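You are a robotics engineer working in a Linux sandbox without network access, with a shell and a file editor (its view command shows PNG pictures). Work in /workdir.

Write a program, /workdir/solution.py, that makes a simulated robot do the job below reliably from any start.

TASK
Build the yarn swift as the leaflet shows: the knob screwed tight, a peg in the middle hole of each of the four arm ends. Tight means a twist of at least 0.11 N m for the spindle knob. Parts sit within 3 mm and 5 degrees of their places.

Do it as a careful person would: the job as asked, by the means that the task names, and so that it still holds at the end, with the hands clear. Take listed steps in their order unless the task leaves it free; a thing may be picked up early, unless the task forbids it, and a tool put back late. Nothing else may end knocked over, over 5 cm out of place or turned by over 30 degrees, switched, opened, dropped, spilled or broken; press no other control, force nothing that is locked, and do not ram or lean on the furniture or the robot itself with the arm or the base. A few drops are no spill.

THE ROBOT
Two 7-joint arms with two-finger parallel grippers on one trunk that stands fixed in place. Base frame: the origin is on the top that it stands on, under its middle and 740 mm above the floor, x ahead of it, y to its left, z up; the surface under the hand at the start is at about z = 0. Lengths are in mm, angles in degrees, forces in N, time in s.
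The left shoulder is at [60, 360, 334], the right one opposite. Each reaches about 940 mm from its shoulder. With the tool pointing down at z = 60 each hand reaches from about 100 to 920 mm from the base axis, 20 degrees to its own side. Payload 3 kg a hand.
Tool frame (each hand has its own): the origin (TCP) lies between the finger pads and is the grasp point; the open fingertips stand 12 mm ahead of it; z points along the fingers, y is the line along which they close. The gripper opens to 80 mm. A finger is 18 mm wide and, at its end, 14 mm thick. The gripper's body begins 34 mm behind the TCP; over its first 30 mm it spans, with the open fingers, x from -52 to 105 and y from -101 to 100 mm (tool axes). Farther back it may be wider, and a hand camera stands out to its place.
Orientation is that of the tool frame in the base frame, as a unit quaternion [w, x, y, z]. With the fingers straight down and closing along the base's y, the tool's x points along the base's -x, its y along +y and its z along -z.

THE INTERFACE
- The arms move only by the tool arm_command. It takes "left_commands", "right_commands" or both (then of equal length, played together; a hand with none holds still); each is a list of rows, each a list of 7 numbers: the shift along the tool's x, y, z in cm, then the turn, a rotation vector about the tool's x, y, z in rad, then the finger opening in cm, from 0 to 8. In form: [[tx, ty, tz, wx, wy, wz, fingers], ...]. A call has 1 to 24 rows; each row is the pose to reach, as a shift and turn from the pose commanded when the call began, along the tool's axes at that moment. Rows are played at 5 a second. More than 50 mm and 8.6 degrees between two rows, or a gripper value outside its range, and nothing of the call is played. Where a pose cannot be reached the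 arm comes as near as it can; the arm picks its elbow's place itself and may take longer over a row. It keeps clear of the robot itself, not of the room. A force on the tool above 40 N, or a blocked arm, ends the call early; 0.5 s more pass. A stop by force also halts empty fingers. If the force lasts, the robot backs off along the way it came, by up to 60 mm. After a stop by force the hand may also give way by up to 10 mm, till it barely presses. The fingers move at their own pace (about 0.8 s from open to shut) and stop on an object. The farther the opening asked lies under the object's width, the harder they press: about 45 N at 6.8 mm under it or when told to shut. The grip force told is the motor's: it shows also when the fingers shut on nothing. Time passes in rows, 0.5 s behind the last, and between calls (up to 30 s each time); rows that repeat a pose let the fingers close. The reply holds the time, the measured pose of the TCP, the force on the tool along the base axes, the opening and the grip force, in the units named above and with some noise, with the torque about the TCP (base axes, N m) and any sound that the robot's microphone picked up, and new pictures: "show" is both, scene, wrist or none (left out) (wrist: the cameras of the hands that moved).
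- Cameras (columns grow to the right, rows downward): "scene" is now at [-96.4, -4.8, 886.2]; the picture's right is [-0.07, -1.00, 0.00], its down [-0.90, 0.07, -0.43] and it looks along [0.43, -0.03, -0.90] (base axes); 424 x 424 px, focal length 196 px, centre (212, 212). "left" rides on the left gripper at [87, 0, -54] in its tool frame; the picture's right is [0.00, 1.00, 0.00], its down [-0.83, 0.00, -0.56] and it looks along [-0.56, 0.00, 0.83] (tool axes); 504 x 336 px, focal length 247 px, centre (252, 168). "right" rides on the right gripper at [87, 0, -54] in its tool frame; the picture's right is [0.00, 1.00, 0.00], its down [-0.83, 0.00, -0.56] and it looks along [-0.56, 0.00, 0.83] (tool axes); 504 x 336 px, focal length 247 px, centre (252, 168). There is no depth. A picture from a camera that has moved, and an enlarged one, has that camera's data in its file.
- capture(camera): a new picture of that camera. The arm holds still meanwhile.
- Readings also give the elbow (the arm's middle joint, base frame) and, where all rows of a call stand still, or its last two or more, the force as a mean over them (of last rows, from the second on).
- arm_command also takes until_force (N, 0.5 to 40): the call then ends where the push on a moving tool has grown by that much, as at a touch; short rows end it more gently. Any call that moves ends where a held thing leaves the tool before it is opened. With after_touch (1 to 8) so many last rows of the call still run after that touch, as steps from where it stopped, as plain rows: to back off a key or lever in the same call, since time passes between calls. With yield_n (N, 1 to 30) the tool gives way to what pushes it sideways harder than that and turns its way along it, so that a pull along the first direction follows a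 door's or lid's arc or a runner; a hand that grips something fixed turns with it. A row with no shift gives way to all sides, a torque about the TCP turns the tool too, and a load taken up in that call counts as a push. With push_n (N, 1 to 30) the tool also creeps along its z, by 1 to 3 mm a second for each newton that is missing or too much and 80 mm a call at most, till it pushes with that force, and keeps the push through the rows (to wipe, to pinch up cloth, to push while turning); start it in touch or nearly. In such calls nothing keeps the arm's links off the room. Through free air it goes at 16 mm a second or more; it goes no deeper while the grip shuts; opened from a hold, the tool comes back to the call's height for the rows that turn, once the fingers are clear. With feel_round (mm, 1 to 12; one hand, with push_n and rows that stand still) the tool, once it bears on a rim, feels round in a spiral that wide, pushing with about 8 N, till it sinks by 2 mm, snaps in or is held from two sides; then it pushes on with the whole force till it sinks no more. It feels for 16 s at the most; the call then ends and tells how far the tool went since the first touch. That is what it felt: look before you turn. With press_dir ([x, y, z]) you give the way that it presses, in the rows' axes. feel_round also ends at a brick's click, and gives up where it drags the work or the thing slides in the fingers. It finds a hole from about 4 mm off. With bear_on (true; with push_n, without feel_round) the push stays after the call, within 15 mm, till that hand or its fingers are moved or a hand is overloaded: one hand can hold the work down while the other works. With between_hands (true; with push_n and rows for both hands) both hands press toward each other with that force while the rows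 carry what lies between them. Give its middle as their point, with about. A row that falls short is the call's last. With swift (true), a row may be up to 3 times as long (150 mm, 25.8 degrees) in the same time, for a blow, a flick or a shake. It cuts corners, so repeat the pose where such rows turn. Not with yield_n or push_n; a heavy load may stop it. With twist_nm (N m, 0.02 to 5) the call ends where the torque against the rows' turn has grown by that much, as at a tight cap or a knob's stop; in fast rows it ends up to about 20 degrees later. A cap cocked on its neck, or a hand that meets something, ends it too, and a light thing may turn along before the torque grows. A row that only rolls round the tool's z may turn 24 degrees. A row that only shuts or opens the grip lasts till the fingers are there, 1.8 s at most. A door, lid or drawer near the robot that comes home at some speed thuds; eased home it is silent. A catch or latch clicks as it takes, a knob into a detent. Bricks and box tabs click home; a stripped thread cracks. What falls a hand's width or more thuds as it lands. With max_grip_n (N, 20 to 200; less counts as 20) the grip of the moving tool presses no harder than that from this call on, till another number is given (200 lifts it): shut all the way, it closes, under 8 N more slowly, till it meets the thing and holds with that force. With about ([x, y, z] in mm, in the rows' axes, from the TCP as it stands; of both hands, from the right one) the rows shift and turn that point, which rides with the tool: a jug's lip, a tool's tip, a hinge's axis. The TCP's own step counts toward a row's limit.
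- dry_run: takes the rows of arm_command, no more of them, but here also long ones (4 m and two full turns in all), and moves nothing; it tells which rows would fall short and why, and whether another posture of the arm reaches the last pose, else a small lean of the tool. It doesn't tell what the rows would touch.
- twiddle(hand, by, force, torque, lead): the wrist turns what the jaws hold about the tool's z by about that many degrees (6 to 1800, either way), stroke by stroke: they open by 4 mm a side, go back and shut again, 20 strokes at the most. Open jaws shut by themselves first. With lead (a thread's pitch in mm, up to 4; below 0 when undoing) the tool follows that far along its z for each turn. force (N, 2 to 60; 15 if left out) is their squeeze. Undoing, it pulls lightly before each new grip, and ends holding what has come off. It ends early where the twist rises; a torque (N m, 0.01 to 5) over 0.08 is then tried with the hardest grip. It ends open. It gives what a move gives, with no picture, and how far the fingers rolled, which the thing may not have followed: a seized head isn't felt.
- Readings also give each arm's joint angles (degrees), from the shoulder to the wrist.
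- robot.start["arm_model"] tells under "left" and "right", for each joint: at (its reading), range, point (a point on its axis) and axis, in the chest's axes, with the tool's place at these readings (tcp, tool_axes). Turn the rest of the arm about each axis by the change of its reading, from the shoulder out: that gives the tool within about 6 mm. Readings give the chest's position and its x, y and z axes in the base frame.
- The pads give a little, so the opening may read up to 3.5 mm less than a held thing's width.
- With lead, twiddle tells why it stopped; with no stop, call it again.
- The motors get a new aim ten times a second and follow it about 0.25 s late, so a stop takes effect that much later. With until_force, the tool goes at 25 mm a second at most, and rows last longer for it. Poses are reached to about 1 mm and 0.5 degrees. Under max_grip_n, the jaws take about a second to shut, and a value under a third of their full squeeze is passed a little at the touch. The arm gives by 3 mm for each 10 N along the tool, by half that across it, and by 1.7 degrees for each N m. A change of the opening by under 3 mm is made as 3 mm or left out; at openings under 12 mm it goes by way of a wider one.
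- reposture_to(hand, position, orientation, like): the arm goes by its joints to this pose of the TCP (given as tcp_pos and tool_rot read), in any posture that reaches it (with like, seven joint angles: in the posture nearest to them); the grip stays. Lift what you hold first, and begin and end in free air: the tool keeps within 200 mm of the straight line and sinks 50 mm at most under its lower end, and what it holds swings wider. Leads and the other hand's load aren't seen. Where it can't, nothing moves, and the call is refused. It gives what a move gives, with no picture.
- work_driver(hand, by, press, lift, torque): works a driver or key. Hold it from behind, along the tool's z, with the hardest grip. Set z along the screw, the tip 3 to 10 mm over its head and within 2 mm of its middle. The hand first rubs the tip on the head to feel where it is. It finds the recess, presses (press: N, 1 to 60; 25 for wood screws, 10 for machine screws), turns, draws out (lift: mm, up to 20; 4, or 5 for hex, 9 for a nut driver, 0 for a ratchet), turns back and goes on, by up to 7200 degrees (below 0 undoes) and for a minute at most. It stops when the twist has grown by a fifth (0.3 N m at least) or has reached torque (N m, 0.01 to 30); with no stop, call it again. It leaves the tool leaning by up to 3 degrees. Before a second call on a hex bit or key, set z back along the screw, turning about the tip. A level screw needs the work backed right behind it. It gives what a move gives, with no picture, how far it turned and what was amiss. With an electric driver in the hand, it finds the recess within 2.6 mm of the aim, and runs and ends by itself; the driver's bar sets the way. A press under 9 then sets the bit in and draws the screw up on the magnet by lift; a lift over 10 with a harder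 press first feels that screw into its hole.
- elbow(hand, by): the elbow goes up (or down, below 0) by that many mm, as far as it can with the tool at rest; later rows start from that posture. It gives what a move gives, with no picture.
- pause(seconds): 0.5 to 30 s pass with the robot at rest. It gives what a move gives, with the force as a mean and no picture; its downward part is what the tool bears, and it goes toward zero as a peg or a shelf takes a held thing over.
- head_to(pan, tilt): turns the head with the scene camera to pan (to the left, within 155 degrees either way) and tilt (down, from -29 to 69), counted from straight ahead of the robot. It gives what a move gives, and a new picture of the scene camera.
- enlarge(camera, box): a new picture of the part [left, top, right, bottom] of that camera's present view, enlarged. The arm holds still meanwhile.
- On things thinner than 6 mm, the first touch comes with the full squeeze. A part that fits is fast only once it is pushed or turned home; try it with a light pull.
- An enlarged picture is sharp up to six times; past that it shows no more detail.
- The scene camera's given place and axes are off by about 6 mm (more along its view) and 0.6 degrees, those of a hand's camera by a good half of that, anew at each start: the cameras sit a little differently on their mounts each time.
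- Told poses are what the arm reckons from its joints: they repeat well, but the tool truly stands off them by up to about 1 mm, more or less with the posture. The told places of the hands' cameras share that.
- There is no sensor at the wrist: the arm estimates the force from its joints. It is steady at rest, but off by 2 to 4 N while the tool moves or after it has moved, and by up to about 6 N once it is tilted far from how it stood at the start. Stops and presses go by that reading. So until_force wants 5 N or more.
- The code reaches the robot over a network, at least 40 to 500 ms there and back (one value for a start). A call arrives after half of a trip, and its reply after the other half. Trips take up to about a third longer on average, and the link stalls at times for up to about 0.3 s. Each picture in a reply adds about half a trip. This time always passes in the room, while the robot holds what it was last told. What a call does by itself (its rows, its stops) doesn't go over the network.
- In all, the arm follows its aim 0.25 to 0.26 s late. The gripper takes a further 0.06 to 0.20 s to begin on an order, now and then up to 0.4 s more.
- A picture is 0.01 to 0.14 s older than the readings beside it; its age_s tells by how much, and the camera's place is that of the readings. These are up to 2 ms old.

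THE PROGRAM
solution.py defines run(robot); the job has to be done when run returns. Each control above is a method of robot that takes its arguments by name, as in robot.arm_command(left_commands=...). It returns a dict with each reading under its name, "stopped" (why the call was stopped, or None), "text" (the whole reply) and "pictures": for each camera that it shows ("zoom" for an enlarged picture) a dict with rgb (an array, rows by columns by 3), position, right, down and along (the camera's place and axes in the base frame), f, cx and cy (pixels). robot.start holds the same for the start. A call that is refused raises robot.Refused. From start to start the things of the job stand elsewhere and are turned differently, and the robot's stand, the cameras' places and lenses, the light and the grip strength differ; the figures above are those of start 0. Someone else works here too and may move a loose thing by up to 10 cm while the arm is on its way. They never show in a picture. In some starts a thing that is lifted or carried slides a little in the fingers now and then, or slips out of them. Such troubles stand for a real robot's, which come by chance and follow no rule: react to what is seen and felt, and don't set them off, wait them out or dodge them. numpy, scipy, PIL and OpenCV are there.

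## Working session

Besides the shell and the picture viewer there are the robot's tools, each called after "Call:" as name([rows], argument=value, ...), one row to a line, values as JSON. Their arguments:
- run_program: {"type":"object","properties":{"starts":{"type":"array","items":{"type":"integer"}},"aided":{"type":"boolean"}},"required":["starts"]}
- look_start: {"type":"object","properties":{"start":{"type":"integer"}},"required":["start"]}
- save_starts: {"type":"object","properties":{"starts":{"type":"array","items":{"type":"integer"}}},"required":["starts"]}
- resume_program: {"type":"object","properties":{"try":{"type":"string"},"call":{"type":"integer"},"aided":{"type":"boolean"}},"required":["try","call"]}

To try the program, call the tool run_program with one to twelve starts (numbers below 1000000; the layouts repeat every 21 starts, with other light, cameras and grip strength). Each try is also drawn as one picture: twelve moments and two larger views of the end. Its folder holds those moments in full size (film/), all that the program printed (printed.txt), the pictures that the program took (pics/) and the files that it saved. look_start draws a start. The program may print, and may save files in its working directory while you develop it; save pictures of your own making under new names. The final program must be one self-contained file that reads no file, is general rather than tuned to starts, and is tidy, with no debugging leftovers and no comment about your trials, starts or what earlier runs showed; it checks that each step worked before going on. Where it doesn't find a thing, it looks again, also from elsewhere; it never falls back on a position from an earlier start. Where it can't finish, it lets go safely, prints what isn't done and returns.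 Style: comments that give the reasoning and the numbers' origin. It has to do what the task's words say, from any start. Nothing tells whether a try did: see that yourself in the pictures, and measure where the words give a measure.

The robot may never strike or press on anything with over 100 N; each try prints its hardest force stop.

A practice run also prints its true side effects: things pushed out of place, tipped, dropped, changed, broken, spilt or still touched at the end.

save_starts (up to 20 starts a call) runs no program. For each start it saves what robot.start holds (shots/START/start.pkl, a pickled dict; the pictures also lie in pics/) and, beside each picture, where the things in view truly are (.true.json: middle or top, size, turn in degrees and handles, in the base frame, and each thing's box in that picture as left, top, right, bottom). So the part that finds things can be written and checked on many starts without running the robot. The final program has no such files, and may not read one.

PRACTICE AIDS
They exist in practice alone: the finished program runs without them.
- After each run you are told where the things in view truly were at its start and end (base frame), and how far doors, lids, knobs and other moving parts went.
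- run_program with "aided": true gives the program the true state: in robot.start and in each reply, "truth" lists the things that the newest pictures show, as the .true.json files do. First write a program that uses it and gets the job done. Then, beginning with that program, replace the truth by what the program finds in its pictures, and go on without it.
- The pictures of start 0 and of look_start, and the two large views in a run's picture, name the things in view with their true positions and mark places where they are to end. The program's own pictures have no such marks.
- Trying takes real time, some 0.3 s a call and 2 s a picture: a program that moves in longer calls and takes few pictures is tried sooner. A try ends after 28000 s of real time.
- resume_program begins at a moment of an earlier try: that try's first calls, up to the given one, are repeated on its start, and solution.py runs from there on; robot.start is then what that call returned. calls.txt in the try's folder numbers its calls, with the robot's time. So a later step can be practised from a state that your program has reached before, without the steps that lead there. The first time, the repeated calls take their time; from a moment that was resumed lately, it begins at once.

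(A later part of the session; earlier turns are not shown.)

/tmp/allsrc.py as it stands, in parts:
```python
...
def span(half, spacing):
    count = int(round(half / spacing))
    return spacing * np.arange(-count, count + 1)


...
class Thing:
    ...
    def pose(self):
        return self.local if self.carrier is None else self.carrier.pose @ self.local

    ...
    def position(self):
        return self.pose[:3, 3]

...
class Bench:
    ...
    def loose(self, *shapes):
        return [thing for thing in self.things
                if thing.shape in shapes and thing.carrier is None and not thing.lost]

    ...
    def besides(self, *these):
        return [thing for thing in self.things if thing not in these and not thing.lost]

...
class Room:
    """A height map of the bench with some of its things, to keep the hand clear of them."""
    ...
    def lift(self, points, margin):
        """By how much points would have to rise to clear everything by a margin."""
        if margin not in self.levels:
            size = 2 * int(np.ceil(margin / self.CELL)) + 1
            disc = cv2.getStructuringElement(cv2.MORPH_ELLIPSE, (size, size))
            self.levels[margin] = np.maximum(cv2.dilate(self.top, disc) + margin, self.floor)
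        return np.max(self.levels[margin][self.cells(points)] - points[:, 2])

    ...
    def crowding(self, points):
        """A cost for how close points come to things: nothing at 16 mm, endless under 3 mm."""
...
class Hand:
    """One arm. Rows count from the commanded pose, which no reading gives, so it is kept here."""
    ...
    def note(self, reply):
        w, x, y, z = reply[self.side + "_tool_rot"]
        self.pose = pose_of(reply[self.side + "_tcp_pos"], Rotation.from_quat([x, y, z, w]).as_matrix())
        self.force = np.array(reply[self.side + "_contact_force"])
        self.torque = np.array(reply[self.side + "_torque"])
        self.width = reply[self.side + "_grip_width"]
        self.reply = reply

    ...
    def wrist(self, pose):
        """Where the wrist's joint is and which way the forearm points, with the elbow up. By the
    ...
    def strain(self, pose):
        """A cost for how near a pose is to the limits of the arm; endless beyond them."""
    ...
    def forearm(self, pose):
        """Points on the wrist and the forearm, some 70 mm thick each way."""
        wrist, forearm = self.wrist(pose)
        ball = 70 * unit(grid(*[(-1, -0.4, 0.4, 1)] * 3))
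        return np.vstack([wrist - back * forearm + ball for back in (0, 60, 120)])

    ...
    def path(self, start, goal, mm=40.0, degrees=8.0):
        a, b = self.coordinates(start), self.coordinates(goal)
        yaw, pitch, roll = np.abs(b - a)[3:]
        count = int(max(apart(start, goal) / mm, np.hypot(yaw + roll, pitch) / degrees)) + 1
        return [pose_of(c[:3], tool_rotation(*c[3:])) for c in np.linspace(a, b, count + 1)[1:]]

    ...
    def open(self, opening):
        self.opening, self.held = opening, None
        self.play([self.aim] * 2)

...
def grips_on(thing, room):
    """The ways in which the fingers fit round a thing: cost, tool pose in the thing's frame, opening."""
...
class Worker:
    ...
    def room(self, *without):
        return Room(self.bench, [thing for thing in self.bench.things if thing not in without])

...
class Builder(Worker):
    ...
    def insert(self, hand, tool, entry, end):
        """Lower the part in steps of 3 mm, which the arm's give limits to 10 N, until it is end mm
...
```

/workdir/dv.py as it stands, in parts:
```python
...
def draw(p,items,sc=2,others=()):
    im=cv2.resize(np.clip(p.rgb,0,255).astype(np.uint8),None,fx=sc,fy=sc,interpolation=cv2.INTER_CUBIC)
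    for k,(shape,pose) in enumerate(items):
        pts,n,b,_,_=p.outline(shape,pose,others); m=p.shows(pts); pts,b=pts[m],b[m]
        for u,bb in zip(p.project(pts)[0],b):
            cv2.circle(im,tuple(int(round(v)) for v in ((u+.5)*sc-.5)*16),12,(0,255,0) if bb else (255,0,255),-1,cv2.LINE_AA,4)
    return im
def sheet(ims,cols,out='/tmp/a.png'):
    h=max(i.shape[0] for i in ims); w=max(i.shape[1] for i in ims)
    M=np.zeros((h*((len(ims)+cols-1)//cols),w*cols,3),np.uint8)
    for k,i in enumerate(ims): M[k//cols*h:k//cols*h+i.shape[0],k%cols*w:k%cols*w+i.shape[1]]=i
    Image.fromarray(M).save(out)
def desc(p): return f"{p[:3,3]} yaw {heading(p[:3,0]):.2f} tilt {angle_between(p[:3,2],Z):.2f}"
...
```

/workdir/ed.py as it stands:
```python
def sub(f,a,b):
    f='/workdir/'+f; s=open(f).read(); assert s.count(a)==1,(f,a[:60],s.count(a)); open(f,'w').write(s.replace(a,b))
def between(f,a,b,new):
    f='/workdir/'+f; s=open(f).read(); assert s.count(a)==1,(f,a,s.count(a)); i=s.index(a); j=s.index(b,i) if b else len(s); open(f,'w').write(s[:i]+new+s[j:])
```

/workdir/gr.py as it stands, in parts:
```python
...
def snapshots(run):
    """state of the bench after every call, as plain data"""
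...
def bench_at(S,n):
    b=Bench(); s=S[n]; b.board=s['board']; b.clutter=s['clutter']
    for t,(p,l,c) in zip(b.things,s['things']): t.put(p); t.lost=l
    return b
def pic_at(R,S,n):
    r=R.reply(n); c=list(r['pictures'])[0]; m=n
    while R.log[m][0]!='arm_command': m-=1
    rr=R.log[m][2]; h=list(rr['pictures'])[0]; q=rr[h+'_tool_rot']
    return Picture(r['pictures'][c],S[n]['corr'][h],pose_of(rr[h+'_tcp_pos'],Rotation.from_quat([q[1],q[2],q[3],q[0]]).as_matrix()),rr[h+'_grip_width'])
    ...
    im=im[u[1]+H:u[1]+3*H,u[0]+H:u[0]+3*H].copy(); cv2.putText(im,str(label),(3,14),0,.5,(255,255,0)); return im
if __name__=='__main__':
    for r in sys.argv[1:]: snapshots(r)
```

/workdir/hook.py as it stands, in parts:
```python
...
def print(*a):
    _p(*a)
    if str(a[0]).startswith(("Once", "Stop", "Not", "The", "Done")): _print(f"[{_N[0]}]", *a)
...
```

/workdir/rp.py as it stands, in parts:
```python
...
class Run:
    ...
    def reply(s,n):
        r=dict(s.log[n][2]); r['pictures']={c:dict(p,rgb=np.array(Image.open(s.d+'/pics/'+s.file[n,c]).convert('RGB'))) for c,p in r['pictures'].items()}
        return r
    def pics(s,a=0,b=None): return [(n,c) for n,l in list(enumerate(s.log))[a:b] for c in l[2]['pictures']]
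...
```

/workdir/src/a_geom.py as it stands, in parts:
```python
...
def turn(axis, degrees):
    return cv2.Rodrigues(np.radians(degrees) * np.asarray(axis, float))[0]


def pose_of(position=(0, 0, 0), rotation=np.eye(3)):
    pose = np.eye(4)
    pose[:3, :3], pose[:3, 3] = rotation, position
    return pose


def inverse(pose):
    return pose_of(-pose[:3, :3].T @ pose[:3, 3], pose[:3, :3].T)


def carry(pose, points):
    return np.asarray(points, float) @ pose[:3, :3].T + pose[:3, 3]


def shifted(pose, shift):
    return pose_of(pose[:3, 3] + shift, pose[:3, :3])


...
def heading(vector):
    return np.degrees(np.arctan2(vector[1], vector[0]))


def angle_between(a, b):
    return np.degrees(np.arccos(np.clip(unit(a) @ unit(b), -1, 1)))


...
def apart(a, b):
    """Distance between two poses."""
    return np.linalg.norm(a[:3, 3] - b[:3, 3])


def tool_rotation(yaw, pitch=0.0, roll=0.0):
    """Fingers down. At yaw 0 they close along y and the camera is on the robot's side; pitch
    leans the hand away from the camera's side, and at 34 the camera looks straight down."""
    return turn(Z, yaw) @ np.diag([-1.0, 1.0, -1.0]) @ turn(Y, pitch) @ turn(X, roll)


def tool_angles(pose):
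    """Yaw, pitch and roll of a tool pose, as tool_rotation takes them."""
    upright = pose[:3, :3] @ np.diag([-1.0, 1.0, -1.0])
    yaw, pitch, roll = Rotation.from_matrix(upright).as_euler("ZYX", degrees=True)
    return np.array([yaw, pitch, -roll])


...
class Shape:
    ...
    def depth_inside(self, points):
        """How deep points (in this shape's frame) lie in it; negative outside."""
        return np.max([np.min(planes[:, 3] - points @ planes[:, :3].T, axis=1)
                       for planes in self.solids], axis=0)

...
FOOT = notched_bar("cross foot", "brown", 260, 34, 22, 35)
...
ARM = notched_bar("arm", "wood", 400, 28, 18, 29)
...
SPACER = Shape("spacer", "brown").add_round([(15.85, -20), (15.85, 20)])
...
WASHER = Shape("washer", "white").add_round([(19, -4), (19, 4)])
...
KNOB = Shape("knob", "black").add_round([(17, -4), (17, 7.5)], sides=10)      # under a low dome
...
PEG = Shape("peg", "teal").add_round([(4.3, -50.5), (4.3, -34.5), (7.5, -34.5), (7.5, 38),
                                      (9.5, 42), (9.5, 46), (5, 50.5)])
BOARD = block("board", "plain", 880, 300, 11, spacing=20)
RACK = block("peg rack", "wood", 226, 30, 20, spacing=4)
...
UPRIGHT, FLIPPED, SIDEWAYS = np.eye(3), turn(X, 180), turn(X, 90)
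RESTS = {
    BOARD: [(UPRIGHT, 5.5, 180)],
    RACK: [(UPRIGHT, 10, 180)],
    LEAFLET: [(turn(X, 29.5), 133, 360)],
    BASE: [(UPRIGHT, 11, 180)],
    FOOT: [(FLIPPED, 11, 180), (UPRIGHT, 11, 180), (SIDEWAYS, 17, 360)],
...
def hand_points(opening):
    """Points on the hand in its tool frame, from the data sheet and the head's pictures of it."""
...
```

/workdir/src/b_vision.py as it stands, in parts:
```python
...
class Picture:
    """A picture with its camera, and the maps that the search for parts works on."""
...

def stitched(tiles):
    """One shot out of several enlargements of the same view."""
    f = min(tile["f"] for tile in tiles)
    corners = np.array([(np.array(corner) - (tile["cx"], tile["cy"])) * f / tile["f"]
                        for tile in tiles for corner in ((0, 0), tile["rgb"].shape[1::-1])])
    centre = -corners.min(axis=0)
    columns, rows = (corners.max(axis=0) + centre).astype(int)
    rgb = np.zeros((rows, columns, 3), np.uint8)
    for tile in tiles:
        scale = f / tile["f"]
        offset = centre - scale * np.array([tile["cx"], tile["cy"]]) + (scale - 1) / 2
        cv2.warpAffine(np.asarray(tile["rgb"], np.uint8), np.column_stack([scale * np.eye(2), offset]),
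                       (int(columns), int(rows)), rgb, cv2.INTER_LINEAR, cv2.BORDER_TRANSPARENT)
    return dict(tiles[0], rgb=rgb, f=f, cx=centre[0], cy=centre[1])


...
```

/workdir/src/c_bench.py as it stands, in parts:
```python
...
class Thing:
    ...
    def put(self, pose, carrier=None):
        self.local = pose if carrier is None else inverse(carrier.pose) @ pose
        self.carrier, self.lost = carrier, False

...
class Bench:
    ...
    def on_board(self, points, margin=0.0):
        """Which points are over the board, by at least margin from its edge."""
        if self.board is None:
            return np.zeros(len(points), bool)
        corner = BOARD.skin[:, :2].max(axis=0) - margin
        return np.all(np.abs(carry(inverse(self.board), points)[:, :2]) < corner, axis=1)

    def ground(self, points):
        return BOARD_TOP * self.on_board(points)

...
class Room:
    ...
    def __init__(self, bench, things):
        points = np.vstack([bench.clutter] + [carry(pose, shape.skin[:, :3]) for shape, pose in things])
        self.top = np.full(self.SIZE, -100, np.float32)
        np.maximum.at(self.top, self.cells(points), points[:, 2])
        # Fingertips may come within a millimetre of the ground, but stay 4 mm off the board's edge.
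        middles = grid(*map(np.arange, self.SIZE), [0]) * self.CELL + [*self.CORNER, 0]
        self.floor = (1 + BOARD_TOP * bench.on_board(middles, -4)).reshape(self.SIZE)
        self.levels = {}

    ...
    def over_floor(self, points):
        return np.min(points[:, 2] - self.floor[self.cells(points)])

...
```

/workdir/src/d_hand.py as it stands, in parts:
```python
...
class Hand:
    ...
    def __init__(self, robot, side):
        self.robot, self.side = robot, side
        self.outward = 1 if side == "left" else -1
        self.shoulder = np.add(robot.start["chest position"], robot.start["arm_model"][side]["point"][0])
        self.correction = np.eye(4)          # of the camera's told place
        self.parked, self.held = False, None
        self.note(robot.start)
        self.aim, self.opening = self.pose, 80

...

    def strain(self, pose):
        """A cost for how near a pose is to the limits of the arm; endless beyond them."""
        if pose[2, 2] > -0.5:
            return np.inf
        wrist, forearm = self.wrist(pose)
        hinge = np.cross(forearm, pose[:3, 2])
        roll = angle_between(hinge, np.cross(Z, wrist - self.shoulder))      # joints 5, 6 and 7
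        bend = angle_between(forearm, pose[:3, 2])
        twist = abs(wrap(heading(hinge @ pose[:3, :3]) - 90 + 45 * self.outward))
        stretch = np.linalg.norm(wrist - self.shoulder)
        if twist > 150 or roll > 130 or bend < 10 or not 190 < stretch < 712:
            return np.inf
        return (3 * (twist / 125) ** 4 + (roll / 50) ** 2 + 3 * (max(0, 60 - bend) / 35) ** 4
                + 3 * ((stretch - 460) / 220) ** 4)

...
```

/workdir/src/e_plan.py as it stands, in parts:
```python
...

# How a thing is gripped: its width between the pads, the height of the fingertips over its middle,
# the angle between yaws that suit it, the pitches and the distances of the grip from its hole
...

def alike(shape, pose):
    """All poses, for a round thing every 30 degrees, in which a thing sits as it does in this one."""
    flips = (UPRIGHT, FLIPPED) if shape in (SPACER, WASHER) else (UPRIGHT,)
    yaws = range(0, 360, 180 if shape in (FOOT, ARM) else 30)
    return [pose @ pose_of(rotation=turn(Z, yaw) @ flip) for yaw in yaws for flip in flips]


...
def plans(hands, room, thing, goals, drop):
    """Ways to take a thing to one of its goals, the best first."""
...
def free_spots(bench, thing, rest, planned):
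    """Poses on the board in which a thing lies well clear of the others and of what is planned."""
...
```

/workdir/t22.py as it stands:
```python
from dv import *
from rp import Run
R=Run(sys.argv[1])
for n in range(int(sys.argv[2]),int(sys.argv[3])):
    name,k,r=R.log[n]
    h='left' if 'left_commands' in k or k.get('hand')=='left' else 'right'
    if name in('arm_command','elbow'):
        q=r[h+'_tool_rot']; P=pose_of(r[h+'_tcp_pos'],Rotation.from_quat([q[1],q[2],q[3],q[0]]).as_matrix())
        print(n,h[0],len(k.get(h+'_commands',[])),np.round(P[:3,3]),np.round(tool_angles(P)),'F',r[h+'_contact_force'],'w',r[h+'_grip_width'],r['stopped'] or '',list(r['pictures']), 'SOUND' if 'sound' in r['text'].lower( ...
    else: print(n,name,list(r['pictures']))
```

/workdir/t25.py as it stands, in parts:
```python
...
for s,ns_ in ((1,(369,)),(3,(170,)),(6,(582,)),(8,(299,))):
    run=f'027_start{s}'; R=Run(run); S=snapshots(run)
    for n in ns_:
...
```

View /tmp/a.png

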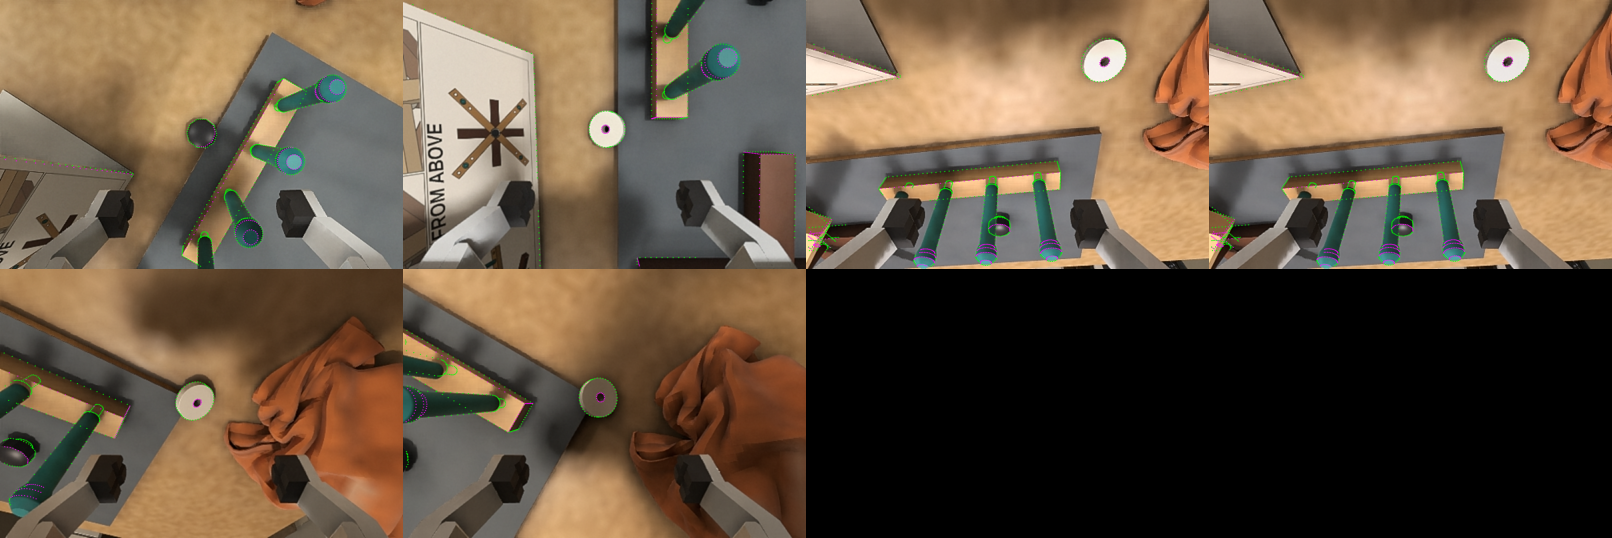

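```bash
cd /workdir && cat > t26.py <<'EOF'
from gr import *
class FR:
    def __init__(s,R): s.start=R.reply(0)
def case(s,n,shape):
    run=f'027_start{s}'; R=Run(run); S=snapshots(run); b=bench_at(S,n)
    hands=[Hand(FR(R),'right'),Hand(FR(R),'left')]
    t=b.loose(shape)[-1] if s!=3 else min(b.loose(shape),key=lambda t:abs(t.position[1]-134))
    return R,b,hands,t
if __name__=='__main__':
  for s,n,shape in ((1,369,KNOB),(3,170,WASHER),(6,582,WASHER),(8,299,WASHER)):
    R,b,hands,t=case(s,n,shape); room=Room(b,b.besides(t))
    print('==',s,desc(t.pose),'up',t.pose[:3,2],'leaflet',desc(b.things[0].pose))
    G=list(grips_on(t,room)); print(len(G),'grips')
    for c,g,o in sorted(G,key=first)[:6]:
        tool=t.pose@g; print('  ',round(c,1),tool_angles(tool),o,[round(float(h.strain(tool)),1) for h in hands],[room.crowding(h.forearm(tool)) for h in hands])
    print([ (m,R.log[m][2]['text'][:230]) for m in range(n,n+22) if R.log[m][0]=='dry_run'][:3])
EOF
python3 t26.py
```

```text
== 1 [353.05 222.5   12.06] yaw -7.89 tilt 15.48 up [-0.27  0.01  0.96] leaflet [218.81 -69.41 137.43] yaw -92.72 tilt 29.40
0 grips
[]
== 3 [352.88 134.74  10.7 ] yaw 1.30 tilt 21.22 up [-0.36 -0.01  0.93] leaflet [201.67   5.44 136.62] yaw -88.29 tilt 30.12
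0 grips
[]
== 6 [285.63 413.28   4.  ] yaw -0.02 tilt 0.00 up [0. 0. 1.] leaflet [211.47   2.08 134.63] yaw -86.61 tilt 30.18
54 grips
   0.0 [-165.02   32.     -0.  ] 50 [4.5, inf] [inf, 0.0]
   0.0 [-150.02   32.     -0.  ] 50 [4.9, inf] [inf, 0.0]
   0.0 [-135.02   32.      0.  ] 50 [8.1, inf] [inf, 0.0]
   0.0 [-120.02   32.      0.  ] 50 [14.8, 11.1] [inf, 0.0]
   0.0 [-105.02   32.      0.  ] 50 [inf, 9.5] [inf, 0.0]
   1.0 [-90.02  32.     0.  ] 50 [inf, 7.9] [inf, 0.0]
[(583, "left hand would fall short: row 1, 2, 3, 4, 5 (row 1: the arm would meet the robot's body; short by 120.0 mm and 61.0 degrees; another posture of the arm reaches the last pose)"), (584, "left hand would fall short: row 1, 2, 3, 4 (row 1: the arm would meet the robot's body; short by 120.0 mm and 49.0 degrees; another posture of the arm reaches the last pose)"), (585, "left hand would fall short: row 1, 2, 3, 4, 5 (row 1: the arm would meet the robot's body; short by 119.0 mm and 86.0 degrees; another posture of the arm reaches the last pose)")]
== 8 [362.45 473.71  12.83] yaw 2.64 tilt 29.17 up [-0.29  0.39  0.87] leaflet [195.77   4.32 129.47] yaw -85.26 tilt 29.90
5 grips
   1.0 [-47.13   3.01   3.43] 50 [inf, inf] [0.0, 0.0]
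   3.0 [-72.49   4.71 -11.  ] 50 [inf, inf] [0.0, 0.0]
   3.0 [-59.85   3.06  -3.87] 50 [inf, inf] [0.0, 0.0]
   3.9 [-84.88   7.86 -17.62] 50 [inf, inf] [0.0, 0.0]
   10.5 [104.44  10.99  11.17] 50 [inf, inf] [0.0, 0.0]
[(312, 'every row is in reach')]
```

```bash
cd /workdir && python3 t22.py 027_start6 576 584; python3 - <<'EOF'
import sys; sys.path.insert(0,'/workdir')
from t26 import *
R,b,hands,t=case(6,582,WASHER); room=Room(b,b.besides(t))
for n in range(577,583): print(n,R.log[n][2].get('left_joint angles'),R.log[n][2].get('left_elbow'),R.log[n][2]['text'][:160] if 'short' in R.log[n][2]['text'] else '')
for c,g,o in sorted(grips_on(t,room),key=first):
    tool=t.pose@g
    if hands[1].strain(tool)<99: print('  ',round(c,1),tool_angles(tool),o,[round(float(h.strain(tool)),1) for h in hands],[room.crowding(h.forearm(tool)) for h in hands])
m=R.reply(0)['arm_model']['left']; print({k:v for k,v in m.items()})
print([R.log[m][2]['text'][:300] for m in range(586,596) if R.log[m][0]=='dry_run'][::3])
EOF
```

```text
576 l 14 [478.   0. 227.] [-30.  -0.  -0.] F [0.8, -3.8, -0.9] w 79.7  [] 
577 l 1 [478.   0. 227.] [-31.  -0.  -0.] F [1.0, -3.7, -0.9] w 79.7  ['left'] 
578 l 13 [317. 313. 143.] [-8.  0. -0.] F [2.1, -0.5, -0.9] w 79.7  [] 
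579 l 1 [317. 313. 143.] [-7.  0. -0.] F [2.0, -0.6, -1.1] w 79.7  ['left'] 
580 l 0 [317. 313. 143.] [-7.  0. -0.] F [2.1, -0.5, -1.3] w 79.7  [] 
581 l 5 [317. 313. 143.] [-7.  0. -0.] F [2.2, -0.3, -1.1] w 79.7  [] 
582 l 1 [317. 313. 143.] [-7.  0. -0.] F [2.1, -0.4, -1.3] w 79.7  ['left'] 
583 dry_run []
577 [25.1, 8.4, 15.9, 124.9, -3.3, 46.8, 12.4] [162.9, 286.9, 635.1] 
578 [-44.2, -75.5, 81.3, 173.8, 79.7, 76.4, -45.9] [-100.1, 90.0, 425.0] clock: 985.3
left_tcp_pos: [316.7, 312.7, 143.1]
left_tool_rot: [0.0, 0.07, 0.998, 0.002]
left_contact_force: [2.1, -0.5, -0.9]
left_torque: [0.11, 0.28, 0.09]

579 [-44.2, -75.4, 81.2, 173.8, 79.6, 76.3, -45.4] [-100.0, 90.1, 425.9] 
580 [-44.2, -75.4, 81.2, 173.8, 79.6, 76.3, -45.4] [-100.0, 91.0, 425.9] 
581 [-44.2, -75.4, 81.2, 173.8, 79.6, 76.3, -45.4] [-100.0, 91.0, 425.9] clock: 988.4
left_tcp_pos: [316.7, 312.6, 143.2]
left_tool_rot: [0.0, 0.065, 0.998, 0.002]
left_contact_force: [2.2, -0.3, -1.1]
left_torque: [0.04, 0.37, 0.0]

582 [-44.2, -75.4, 81.2, 173.8, 79.6, 76.3, -45.4] [-100.0, 91.0, 425.9] 
   0.0 [-120.02   32.      0.  ] 50 [14.8, 11.1] [inf, 0.0]
   0.0 [-105.02   32.      0.  ] 50 [inf, 9.5] [inf, 0.0]
   1.0 [-90.02  32.     0.  ] 50 [inf, 7.9] [inf, 0.0]
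   1.0 [-60.02  32.     0.  ] 50 [9.5, 5.0] [0.0, 0.0]
   1.5 [-105.02   16.      0.  ] 50 [8.4, 16.5] [3.0, 0.0]
   1.5 [-90.02  16.     0.  ] 50 [inf, 15.8] [1.0, 0.0]
   1.5 [-75.02  16.     0.  ] 50 [inf, 15.2] [0.0, 0.0]
   1.5 [-60.02  16.     0.  ] 50 [inf, 14.6] [0.0, 0.0]
   2.5 [-45.02  16.     0.  ] 50 [inf, 13.7] [0.0, 0.0]
   3.0 [-45.02  32.     0.  ] 50 [8.3, 3.9] [0.0, 0.0]
   4.5 [44.98 16.   -0.  ] 50 [inf, 12.8] [0.0, 0.0]
   4.5 [104.98  16.    -0.  ] 50 [inf, 15.3] [0.0, 0.0]
   4.5 [119.98  16.    -0.  ] 50 [inf, 15.8] [0.0, 0.0]
   7.5 [ 74.98 -16.    -0.  ] 50 [4.2, 20.3] [3.0, 0.0]
   7.5 [ 89.98 -16.    -0.  ] 50 [4.0, 19.0] [1.0, 0.0]
   7.5 [104.98 -16.    -0.  ] 50 [3.9, 18.1] [0.0, 0.0]
   7.5 [119.98 -16.    -0.  ] 50 [4.1, 17.5] [0.0, 0.0]
   8.5 [134.98 -16.    -0.  ] 50 [4.8, 16.8] [0.0, 0.0]
   9.0 [-75.02  32.     0.  ] 50 [inf, 6.4] [inf, 0.0]
   9.0 [-30.02  32.     0.  ] 50 [inf, 3.0] [0.0, 0.0]
   10.5 [29.98 16.    0.  ] 50 [inf, 13.3] [0.0, 0.0]
   10.5 [74.98 16.   -0.  ] 50 [inf, 13.9] [0.0, 0.0]
   10.5 [89.98 16.   -0.  ] 50 [inf, 14.7] [0.0, 0.0]
   10.5 [-60.02 -16.     0.  ] 50 [inf, 20.6] [0.0, 0.0]
   10.5 [-30.02  16.     0.  ] 50 [inf, 13.0] [0.0, 0.0]
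   16.5 [149.98 -16.    -0.  ] 50 [inf, 16.3] [0.0, 0.0]
{'at': [-2.91, -8.65, 0.0, 131.81, 0.01, 56.85, -2.92], 'range': [[-164.0, 164.0], [-99.0, 99.0], [-164.0, 164.0], [6.0, 174.0], [-164.0, 164.0], [-33.0, 179.0], [-209.0, 119.0]], 'point': [[60.0, 360.0, 0.0], [60.0, 360.0, 0.0], [12.5, 357.6, 312.4], [94.0, 361.7, 324.8], [460.1, 380.4, 183.9], [460.1, 380.4, 183.9], [548.0, 384.8, 76.8]], 'axis': [[0.0, 0.0, -1.0], [-0.0508, 0.9987, 0.0], [0.1502, 0.0076, -0.9886], [-0.0508, 0.9987, 0.0], [-0.836, -0.0425, 0.547], [-0.0509, 0.9987, -0.0002], [0.0003, 0.0002, 1.0]], 'slides': [False, False, False, False, False, False, False], 'tcp': [547.9, 384.8, -23.2], 'tool_axes': [[-1.0, 0.0, 0.0003], [0.0, 1.0, -0.0002], [-0.0003, -0.0002, -1.0]]}
["left hand would fall short: row 1, 2, 3, 4, 5 (row 1: the arm would meet the robot's body; short by 59.0 mm and 51.0 degrees; another posture of the arm reaches the last pose)"]
```

```bash
cd /workdir && cat > t27.py <<'EOF'
from t26 import *
rows=[]
for s in (1,4,5,7,8,9):
    R=Run(f'027_start{s}'); H={h:Hand(FR(R),h) for h in('left','right')}
    for name,k,r in R.log[1:]:
        for h in H:
            if name=='arm_command' and h+'_commands' in k:
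                H[h].note(r); w,f=H[h].wrist(H[h].pose); j=r[h+'_joint angles']
                true=np.sqrt(326.6**2+392.7**2-2*326.6*392.7*np.cos(np.radians(206.75-j[3])))
                rows.append((np.linalg.norm(w-H[h].shoulder),true,min(H[h].strain(H[h].pose),99),*j))
a=np.array(rows)
for lo in range(180,720,60):
    m=(a[:,0]>lo)&(a[:,0]<=lo+60)
    if m.any(): print(lo,m.sum(),np.percentile(a[m,1]-a[m,0],[1,50,99]))
print(a[:,3:].min(0),a[:,3:].max(0)); print(np.percentile(a[:,2],[50,90,99,100]))
print(a[np.argsort(a[:,0])[:40:5]])
EOF
python3 t27.py; grep -h -B3 -A4 "peg has moved\|washer is not where" runs/027_start[47]/trace.txt | cut -c1-150;  awk -F'[][]' '$2>300 && $2<345' runs/027_start8/trace.txt | cut -c1-170
```

```text
180 46 [-0.06  4.21 29.63]
240 107 [-0.27  0.57 34.96]
300 215 [-0.68  0.32  4.08]
360 334 [-2.46  0.3  13.21]
420 593 [-1.01  0.36 10.45]
480 1385 [-3.92  1.54  9.39]
540 865 [-2.97  1.97  8.08]
600 351 [-1.59 -0.85  4.09]
660 15 [-1.33 -0.05  1.97]
[ -45.9  -37.3  -59.5   67.   -85.3   11.5 -144.9] [ 80.7  56.7  72.2 173.8 107.9 100.2  57.7]
[ 0.61  1.62  8.53 18.53]
[[209.91 214.18   9.74   4.2  -17.   -31.7  173.7  -24.    22.3   26.1 ]
 [210.63 223.87   6.98 -11.7  -28.8   47.6  172.    39.6   34.9  -32.  ]
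 [211.07 216.46   9.5    8.1  -17.4  -36.6  173.3  -26.1   23.    27.2 ]
 [211.85 218.17   6.75  -1.2  -25.4   34.1  173.    27.8   31.6  -23.8 ]
 [213.34 219.88   6.61  -1.1  -24.9   33.9  172.7   27.1   31.7  -23.5 ]
 [214.25 219.31   6.71   0.1  -23.6   29.2  172.8   23.5   30.1  -53.1 ]
 [215.13 218.17   8.82   2.2  -16.1   26.   173.    18.6   22.7  -50.3 ]
 [216.11 216.46   9.3   21.8  -13.7    0.8  173.3    0.7   20.4  -38.  ]]
[498] examine peg [415.2 169.7  65.5] yaw -0.3 tilt 0.0 moved [-0.2 -2.   0. ] lost []
[502]   plan right cost 1.7 open 27 pick [415.2 169.7  92.  104.7  -0.    0. ] place [ 628.3 -128.1  160.    61.6    0.     0. ]
[505]   confirm [-0.8  1.4  0. ]
[510] Once more: the peg has moved.
[513]   swift [515.  -20.5  22. ] yaw 90.8 tilt 0.0 q 0.78 wheel 45.8
[515]   seek peg None
[521] survey lost: []
[527] examine peg [415.3 169.8  65.5] yaw 0.0 tilt 0.0 moved [ 2.8 -0.3 -0.5] lost []
--
[283]   inserted entry 41 end 0.0 at 0.0 off [-0.3 -0.2] caught [] [37.3, 32.8, 17.1, 111.1, -54.3, 57.7, -43.9]
[287]   swift [515.5 -19.8  22. ] yaw 89.9 tilt 0.0 q 0.92 wheel 45.2
[287]   sits arm True [-0.5  0.1  0.1] tilt 0.1 q 0.98
[295] Once more: the washer is not where it was.
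[301] examine washer [ 488.9 -369.4   15. ] yaw 0.0 tilt 0.0 moved [ 0.4  0.6 -0.1] lost []
[302]   plan right cost 1.2 open 50 pick [ 488.9 -369.4   27.1    0.    32.    -0. ] place [515.5 -19.8 115.1  89.9  32.   -0. ]
[305]   confirm [ 0.4 -0.   0. ]
[309]   confirm [ 0.2 -0.1  0. ]
--
[483] examine peg [415.3 170.3  65.5] yaw -0.4 tilt 0.0 moved [0.6 0.2 0. ] lost []
[487]   plan right cost 1.7 open 27 pick [415.3 170.3  92.  104.6   0.   -0. ] place [ 625.4 -129.2  160.    60.2   -0.    -0. ]
[490]   confirm [-0.4  0.3  0. ]
[497] Once more: the peg has moved.
[500]   swift [514.8 -19.2  22. ] yaw 90.0 tilt 0.0 q 0.87 wheel 45.9
[502]   seek peg None
[508] survey lost: []
[514] examine peg [415.5 170.1  65.5] yaw 0.3 tilt 0.0 moved [ 2.1 -1.3  0.4] lost []
[303] examine washer [362.4 473.9  12.4] yaw 5.5 tilt 29.2 moved [-0.1  0.2 -0.4] lost []
[303] Once more: there is no way to put the washer aside.
[307] examine washer [362.6 473.9  12.5] yaw 3.9 tilt 29.2 moved [0.2 0.  0.1] lost []
[311] examine washer [362.3 473.8  12.6] yaw 3.1 tilt 29.3 moved [-0.3 -0.2  0.1] lost []
[312]   plan left cost 29.4 open 50 pick [359.  478.2  22.4 104.9  11.2  11.1] place [ 610.   380.    26.2 -105.   -16.    -0. ]
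[315]   confirm [0.1 0.2 0. ]
[318]   confirm [0.1 0.2 0. ]
[319]   grasped 36.8 [25.8, 20.7, -37.0, 157.3, 107.8, 23.0, -8.0]
[323]   in hand [-0.8 -0.8  0.6] [-1.1 -0.5  0.3] s 0.99
[329]   put down washer [610.2 379.5  15. ] yaw 150.0 tilt 0.1
[329] Once more: there is no way to take the washer as it lies.
[334] examine washer [610.7 380.6  15. ] yaw 150.1 tilt 0.0 moved [ 0.5  1.1 -0. ] lost []
[335]   plan left cost 1.5 open 50 pick [610.7 380.6  27.1 -29.9  32.   -0. ] place [514.6  29.8 115.1 -89.9  32.    0. ]
[337]   confirm [ 0.1 -0.2 -0. ]
[340]   confirm [-0.1 -0.1 -0. ]
[341]   grasped 36.5 [32.6, 50.2, -33.8, 100.4, 12.2, 65.5, -35.5]
```

```bash
cd /workdir && cat > /tmp/e.py <<'EOF'
import sys; sys.path.insert(0,'/workdir')
from ed import *
between('src/e_plan.py','# How a thing is gripped','def alike(','''# How a thing is gripped: its width between the pads, the heights over its middle between which
# they may touch it, the angle between yaws that suit it, the best pitch, and the distances of the
# grip from its hole (the best first). Leaning the hand by about 34 degrees takes the palm out of
# the spindle's way and puts the camera straight over the hole.
Grip = collections.namedtuple("Grip", "width band yaw_step pitch offsets")
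GRIPS = {
    FOOT: Grip(34, (-4.0, 11), 180, 36, (35, 55, 80)),
    ARM: Grip(28, (-6.0, 9), 180, 34, (32, 55, 80)),
    SPACER: Grip(32, (5.0, 20), 15, 34, (0,)),
    WASHER: Grip(38, (-2.8, 4), 15, 32, (0, 4, -4)),
    KNOB: Grip(33, (-6.0, 7.5), 36, 0, (0, 4, -4)),
    PEG: Grip(15, (14.5, 34), 15, 0, (0,)),
}
Plan = collections.namedtuple("Plan", "cost hand grip opening place")


def grips_on(thing, room):
    """The ways in which the fingers fit round a thing: cost, tool pose in the thing's frame, opening."""
    grip = GRIPS[thing.shape]
    pitches = [pitch for pitch in grip.pitch + span(96, 8) if abs(pitch) <= 50]
    ways = itertools.product((UPRIGHT, FLIPPED), range(0, 360, grip.yaw_step), pitches, grip.offsets)
    for up, yaw, pitch, offset in ways:
        # The pad's lowest corner is 12 mm ahead of the TCP and 9 mm beside it.
        height = grip.band[0] + 12 * np.cos(np.radians(pitch)) + 9 * abs(np.sin(np.radians(pitch)))
        frame = thing.pose @ pose_of(rotation=up @ turn(Z, yaw))
        tool = frame @ pose_of((offset, 0, height), tool_rotation(0, pitch))
        if tool[2, 2] > -0.5:
            continue
        # A thing that lies on its side or leans has to be taken higher up.
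        higher = max(0.0, -room.over_floor(carry(tool, hand_points(grip.width + 12))))
        tool = shifted(tool, higher * Z)
        # The pads have to cover 4 mm of the line along which they meet the thing.
        line = np.outer(np.arange(*grip.band, 0.5), Z) + X * offset * (thing.shape in (FOOT, ARM))
        x, _, z = carry(inverse(tool) @ frame, line).T
        if higher > 10 or np.sum((np.abs(x) < 9) & (z < 12)) < 8:
            continue
        for spare, doubt in ((12, 0), (6, 4)):
            cost = room.crowding(carry(tool, hand_points(grip.width + spare)))
            if cost < np.inf:
                cost += doubt + abs(pitch - grip.pitch) / 11 + 3 * (pitch < 0) + higher / 2
                cost += 4 * (offset != grip.offsets[0]) + 4 * (offset > 60)
                yield cost, inverse(thing.pose) @ tool, grip.width + spare
                break


''')
sub('src/c_bench.py','''but stay 4 mm off the board's edge.''','''but stay 3 mm off the board's edge.''')
sub('src/c_bench.py','''bench.on_board(middles, -4))''','''bench.on_board(middles, -3))''')
sub('src/d_hand.py','''        stretch = np.linalg.norm(wrist - self.shoulder)
        if twist > 150 or roll > 130 or bend < 10 or not 190 < stretch < 712:
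            return np.inf
''','''        stretch = np.linalg.norm(wrist - self.shoulder)
        if twist > 150 or roll > 130 or bend < 10 or stretch > 712 or self.is_cramped(wrist):
            return np.inf
''')
sub('src/d_hand.py','''    def strain(self, pose):
''','''    def is_cramped(self, wrist):
        """The elbow folds no further than to bring the wrist within 213 mm of the shoulder. A wrist
        that is lower than the shoulder has to be able to rise past it."""
        reach = wrist - self.shoulder
        return np.linalg.norm([*reach[:2], max(reach[2], 0)]) < 222

    def strain(self, pose):
''')
EOF
python3 /tmp/e.py; cat > t28.py <<'EOF'
"""planner benchmark on synthetic placements"""
from t26 import *
import multiprocessing as mp
def lean_pose(shape,x,y,yaw,b):
    ye=b.board[1,3]+440; d=np.array([max(365-x,0),max(y-ye,0)]); dist=np.hypot(*d); R0=19 if shape is WASHER else 17; h=4 if shape is WASHER else 10.5
    if dist==0: return pose_of((x,y,11+h),turn(Z,yaw))
    if dist>=R0+1: return pose_of((x,y,h),turn(Z,yaw))
    out=np.array([-d[0],d[1],0])/dist
    # tilt until it touches both the table and the edge
    pts=shape.skin[:,:3]; best=None
    for th in range(0,60):
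        Rm=turn(np.cross(Z,out),th)@turn(Z,yaw); P=pts@Rm.T+[x,y,0]; z=np.max(b.ground(P)-P[:,2])
        if best is None or z<best[0]-1e-6: best=(z,Rm)
    return pose_of((x,y,best[0]),best[1])
def trial(seed):
    rng=np.random.default_rng(seed); s,n=[(1,362),(4,300),(8,294),(6,578),(7,288),(5,310)][seed%6]
    run=f'027_start{s}'; R=RS[s]; b=bench_at(SS[s],n); hands=[Hand(FR(R),'right'),Hand(FR(R),'left')]
    shape=WASHER if rng.random()<.6 else KNOB
    t=b.things[13] if shape is KNOB else min((t for t in b.things if t.shape is WASHER),key=lambda t:t.position[2])
    y0=b.base.position[1]
    while True:
        x=rng.uniform(347,364) if rng.random()<.4 else rng.uniform(260,500); y=y0+rng.uniform(-150,520)
        T=lean_pose(shape,x,y,rng.uniform(0,360),b); P=carry(T,shape.skin[:,:3])
        if all(o.shape.depth_inside(carry(inverse(o.pose),P)).max()<-8 for o in b.besides(t)) and np.hypot(*(b.clutter[:,:2]-[x,y]).T).min()>30:
            if carry(inverse(b.things[0].pose),P)[:,1].__abs__().min()>0 and (x>305 or abs(y-b.things[0].position[1])>235): break
    t.put(T); room=Room(b,b.besides(t)); t0=time.time()
    goal=b.base.pose@pose_of((0,0,81 if shape is WASHER else 104.4))
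    P=plans(hands,room,t,alike(shape,goal),20 if shape is WASHER else 1); how='direct'
    if not P:
        how='aside'
        goals=[p for spot in free_spots(b,t,RESTS[shape][0],[]) for p in alike(shape,spot)]; P=plans(hands,room,t,goals,3)
    if not P: how='NONE' if not any(grips_on(t,room)) else 'NOREACH'
    return seed,s,shape.name,round(x),round(y-y0),round(angle_between(T[:3,2],Z)),how,round(P[0].cost,1) if P else 0,P[0].hand.side if P else '',round(time.time()-t0,1)
RS={s:Run(f'027_start{s}') for s in (1,4,5,6,7,8)}; SS={s:snapshots(f'027_start{s}') for s in RS}
if __name__=='__main__':
    for s,n,shape in ((1,369,KNOB),(3,170,WASHER),(6,582,WASHER),(8,299,WASHER)):
        R,b,hands,t=case(s,n,shape); room=Room(b,b.besides(t)); goal=b.base.pose@pose_of((0,0,81 if shape is WASHER else 104.4))
        P=plans(hands,room,t,alike(shape,goal),20 if shape is WASHER else 1)
        print(s,len(list(grips_on(t,room))),[(round(float(p.cost),1),p.hand.side,tool_angles(t.pose@p.grip).round().tolist()) for p in P[:3]])
    with mp.Pool(2) as pool: out=pool.map(trial,range(int(sys.argv[1])))
    print(collections.Counter(o[6] for o in out),'mean time',np.mean([o[-1] for o in out]),'cost',np.percentile([o[7] for o in out],[50,90,100]))
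    for o in sorted(out,key=lambda o:(o[6],o[4])):
        if o[6].startswith('NO'): print(*o[:7])
EOF
time OMP_NUM_THREADS=1 python3 t28.py 160
```

```text
1 19 [(10.3, 'right', [29.0, -13.0, 8.0]), (12.0, 'right', [-8.0, -15.0, -2.0]), (12.4, 'right', [29.0, -13.0, 8.0])]
3 0 []
6 307 [(7.3, 'left', [-60.0, 32.0, 0.0]), (8.1, 'left', [-45.0, 32.0, 0.0]), (8.5, 'left', [-60.0, 40.0, 0.0])]
8 36 [(12.9, 'left', [-48.0, 11.0, 3.0]), (16.6, 'left', [-48.0, 11.0, 3.0]), (16.8, 'left', [-48.0, 19.0, 4.0])]
Counter({'direct': 116, 'NONE': 44}) mean time 0.619375 cost [ 6.6  18.42 30.  ]
13 4 knob 407 -148 0 NONE
52 7 knob 385 -146 0 NONE
0 1 knob 348 -139 6 NONE
11 5 washer 404 -131 0 NONE
15 6 knob 343 -120 0 NONE
94 7 washer 433 -119 0 NONE
76 7 knob 350 -112 13 NONE
19 4 washer 326 -110 0 NONE
14 8 knob 439 -107 0 NONE
156 1 washer 349 -101 20 NONE
18 1 washer 327 -95 0 NONE
48 1 washer 349 -93 20 NONE
24 1 washer 470 -92 0 NONE
21 6 knob 430 -90 0 NONE
144 1 knob 352 -88 14 NONE
72 1 knob 351 -73 14 NONE
104 8 knob 312 -66 0 NONE
58 7 washer 352 -57 23 NONE
119 5 knob 457 -54 0 NONE
10 7 knob 361 -50 12 NONE
131 5 knob 388 -50 0 NONE
138 1 washer 346 27 20 NONE
62 8 knob 447 43 0 NONE
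91 4 washer 457 46 0 NONE
102 1 washer 458 49 0 NONE
88 7 washer 350 61 21 NONE
78 1 washer 351 67 24 NONE
109 4 washer 440 72 0 NONE
150 1 washer 448 74 0 NONE
57 6 knob 462 78 0 NONE
82 7 knob 356 91 57 NONE
6 1 washer 353 101 28 NONE
95 5 washer 314 105 0 NONE
36 1 washer 362 120 0 NONE
128 8 knob 364 121 5 NONE
1 4 washer 459 124 0 NONE
90 1 washer 384 130 0 NONE
93 6 knob 370 141 0 NONE
45 6 washer 491 164 0 NONE
85 4 washer 371 170 0 NONE
87 6 washer 356 186 26 NONE
33 6 washer 360 214 32 NONE
133 4 knob 347 236 0 NONE
153 6 knob 353 239 14 NONE
real	1m1.273s
user	1m52.240s
sys	0m1.192s
```

```bash
cd /workdir && cat > t29.py <<'EOF'
from t26 import *
R,b,hands,t=case(3,170,WASHER)
print(desc(b.board),[ (o.shape.name,o.position.round().tolist()) for o in b.besides(t) if o.shape in (PEG,RACK,FOOT)])
rooms={o.shape.name+str(i):Room(b,[o]) for i,o in enumerate(b.besides(t))}
grip=GRIPS[WASHER]
for yaw in (-30,-15,0,15,30,165,180,195):
  for pitch in ((8,16,24,32,40) if abs(yaw)<90 else (-32,-24,-16,-8,0,8)):
    for offset in (0,4,-4):
        height = grip.band[0] + 12 * np.cos(np.radians(pitch)) + 9 * abs(np.sin(np.radians(pitch)))
        frame = t.pose @ pose_of(rotation=turn(Z, yaw)); tool = frame @ pose_of((offset, 0, height), tool_rotation(0, pitch))
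        r0=Room(b,[]); higher = max(0.0, -r0.over_floor(carry(tool, hand_points(50)))); tool=shifted(tool,higher*Z)
        x,_,z=carry(inverse(tool)@frame,np.outer(np.arange(*grip.band,.5),Z)).T
        ov=np.sum((np.abs(x) < 9) & (z < 12))/2
        if ov>=3: print(yaw,pitch,offset,tool_angles(tool).round(),round(higher,1),ov,{k:round(r.lift(carry(tool,hand_points(44)),3)) for k,r in rooms.items() if r.lift(carry(tool,hand_points(44)),3)>0.01})
EOF
python3 t29.py
```

```text
[491.54 -15.81   8.61] yaw 89.39 tilt 1.32 [('cross foot', [515.0, -19.0, 22.0]), ('peg', [416.0, 229.0, 66.0]), ('peg', [415.0, 289.0, 65.0]), ('peg', [415.0, 170.0, 66.0]), ('peg', [414.0, 346.0, 65.0]), ('peg rack', [415.0, 259.0, 21.0])]
```

```bash
cd /workdir && cat > t30.py <<'EOF'
from gr import *
for s in (1,3,4,5,6,7,8):
    S=snapshots(f'027_start{s}'); last=None; out=[]
    for n in sorted(S):
        B=S[n]['board']
        if B is not None and (last is None or apart(B,last)>1.5): out.append(f"{n}:{B[:3,3].round(1)} y{heading(B[:3,0]):.1f} t{angle_between(B[:3,2],Z):.1f}"); last=B
    print(s,*out[:5],'...',out[-1])
R=Run('027_start3'); print(R.pics(0,12))
tiles=[R.reply(n)['pictures']['zoom'] for n,c in R.pics(1,14) if c=='zoom'][:3]
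exec(open('src/b_vision.py').read().split('def stitched')[1].split('# -----')[0].join(['def stitched2','']))
p=Picture(stitched2(tiles)); S=snapshots('027_start3'); B=next(S[n]['board'] for n in sorted(S) if S[n]['board'] is not None)
sheet([draw(p,[(BOARD,B)],1)],1)
EOF
python3 t30.py
```

```text
1 8:[498.7 -61.1   7.4] y90.2 t0.6 22:[515.1 -69.3   7.2] y90.0 t0.6 76:[515.8 -71.    6.9] y89.8 t0.6 198:[517.2 -71.5   6.1] y90.4 t0.6 248:[514.9 -72.2   6.1] y90.9 t0.6 ... 374:[516.8 -70.9   6.6] y90.3 t0.6
3 8:[505.2 -28.7   8.6] y89.8 t1.3 22:[490.1 -19.1   8.6] y89.7 t1.3 40:[487.2 -19.1   8.6] y89.8 t1.3 46:[491.5 -15.8   8.6] y89.4 t1.3 ... 46:[491.5 -15.8   8.6] y89.4 t1.3
4 8:[522.6 -22.8   8.3] y90.6 t0.6 22:[513.8 -20.3   8. ] y90.2 t0.6 44:[511.5 -20.8   7.3] y90.5 t0.6 214:[514.7 -20.6   7.3] y90.2 t0.6 256:[515.5 -23.3   6.9] y90.1 t0.6 ... 603:[515.1 -22.5   7.6] y89.9 t0.6
5 8:[502.1 100.    5.1] y90.5 t0.8 24:[516.3  91.7   5.3] y90.1 t0.8 48:[511.9  91.9   5.9] y90.4 t0.8 108:[516.8  90.8   5.8] y90.1 t0.8 174:[514.4  90.8   5.8] y90.0 t0.8 ... 702:[516.3  92.5   7.7] y90.0 t0.8
6 8:[511.1 -29.7   8.8] y89.7 t0.3 23:[515.9 -19.8   8.6] y90.2 t0.3 41:[514.6 -20.1   7.8] y90.0 t0.3 47:[516.2 -17.1   7.8] y89.9 t0.3 73:[516.3 -18.8   7.8] y89.9 t0.3 ... 281:[514.7 -19.3   5.5] y90.0 t0.3
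7 8:[529.7 -43.8   7.1] y89.6 t1.1 22:[514.4 -20.1   7. ] y89.4 t1.1 44:[513.1 -15.7   6.9] y90.4 t1.1 107:[515.8 -16.6   6.5] y89.1 t1.1 252:[513.9 -13.6   6.4] y89.6 t1.1 ... 635:[513.1 -17.4   5.9] y89.8 t1.1
8 8:[517.4  39.3  10.1] y90.5 t0.4 25:[515.2  30.3  10. ] y90.5 t0.4 49:[515.3  33.5   9.7] y90.0 t0.4 105:[516.8  38.3   9.3] y89.0 t0.4 165:[519.4  35.    9. ] y88.7 t0.4 ... 750:[514.3  30.3   7.3] y89.9 t0.4
[(0, 'scene'), (0, 'right'), (0, 'left'), (5, 'scene'), (6, 'zoom'), (7, 'zoom'), (8, 'zoom'), (10, 'right')]
```

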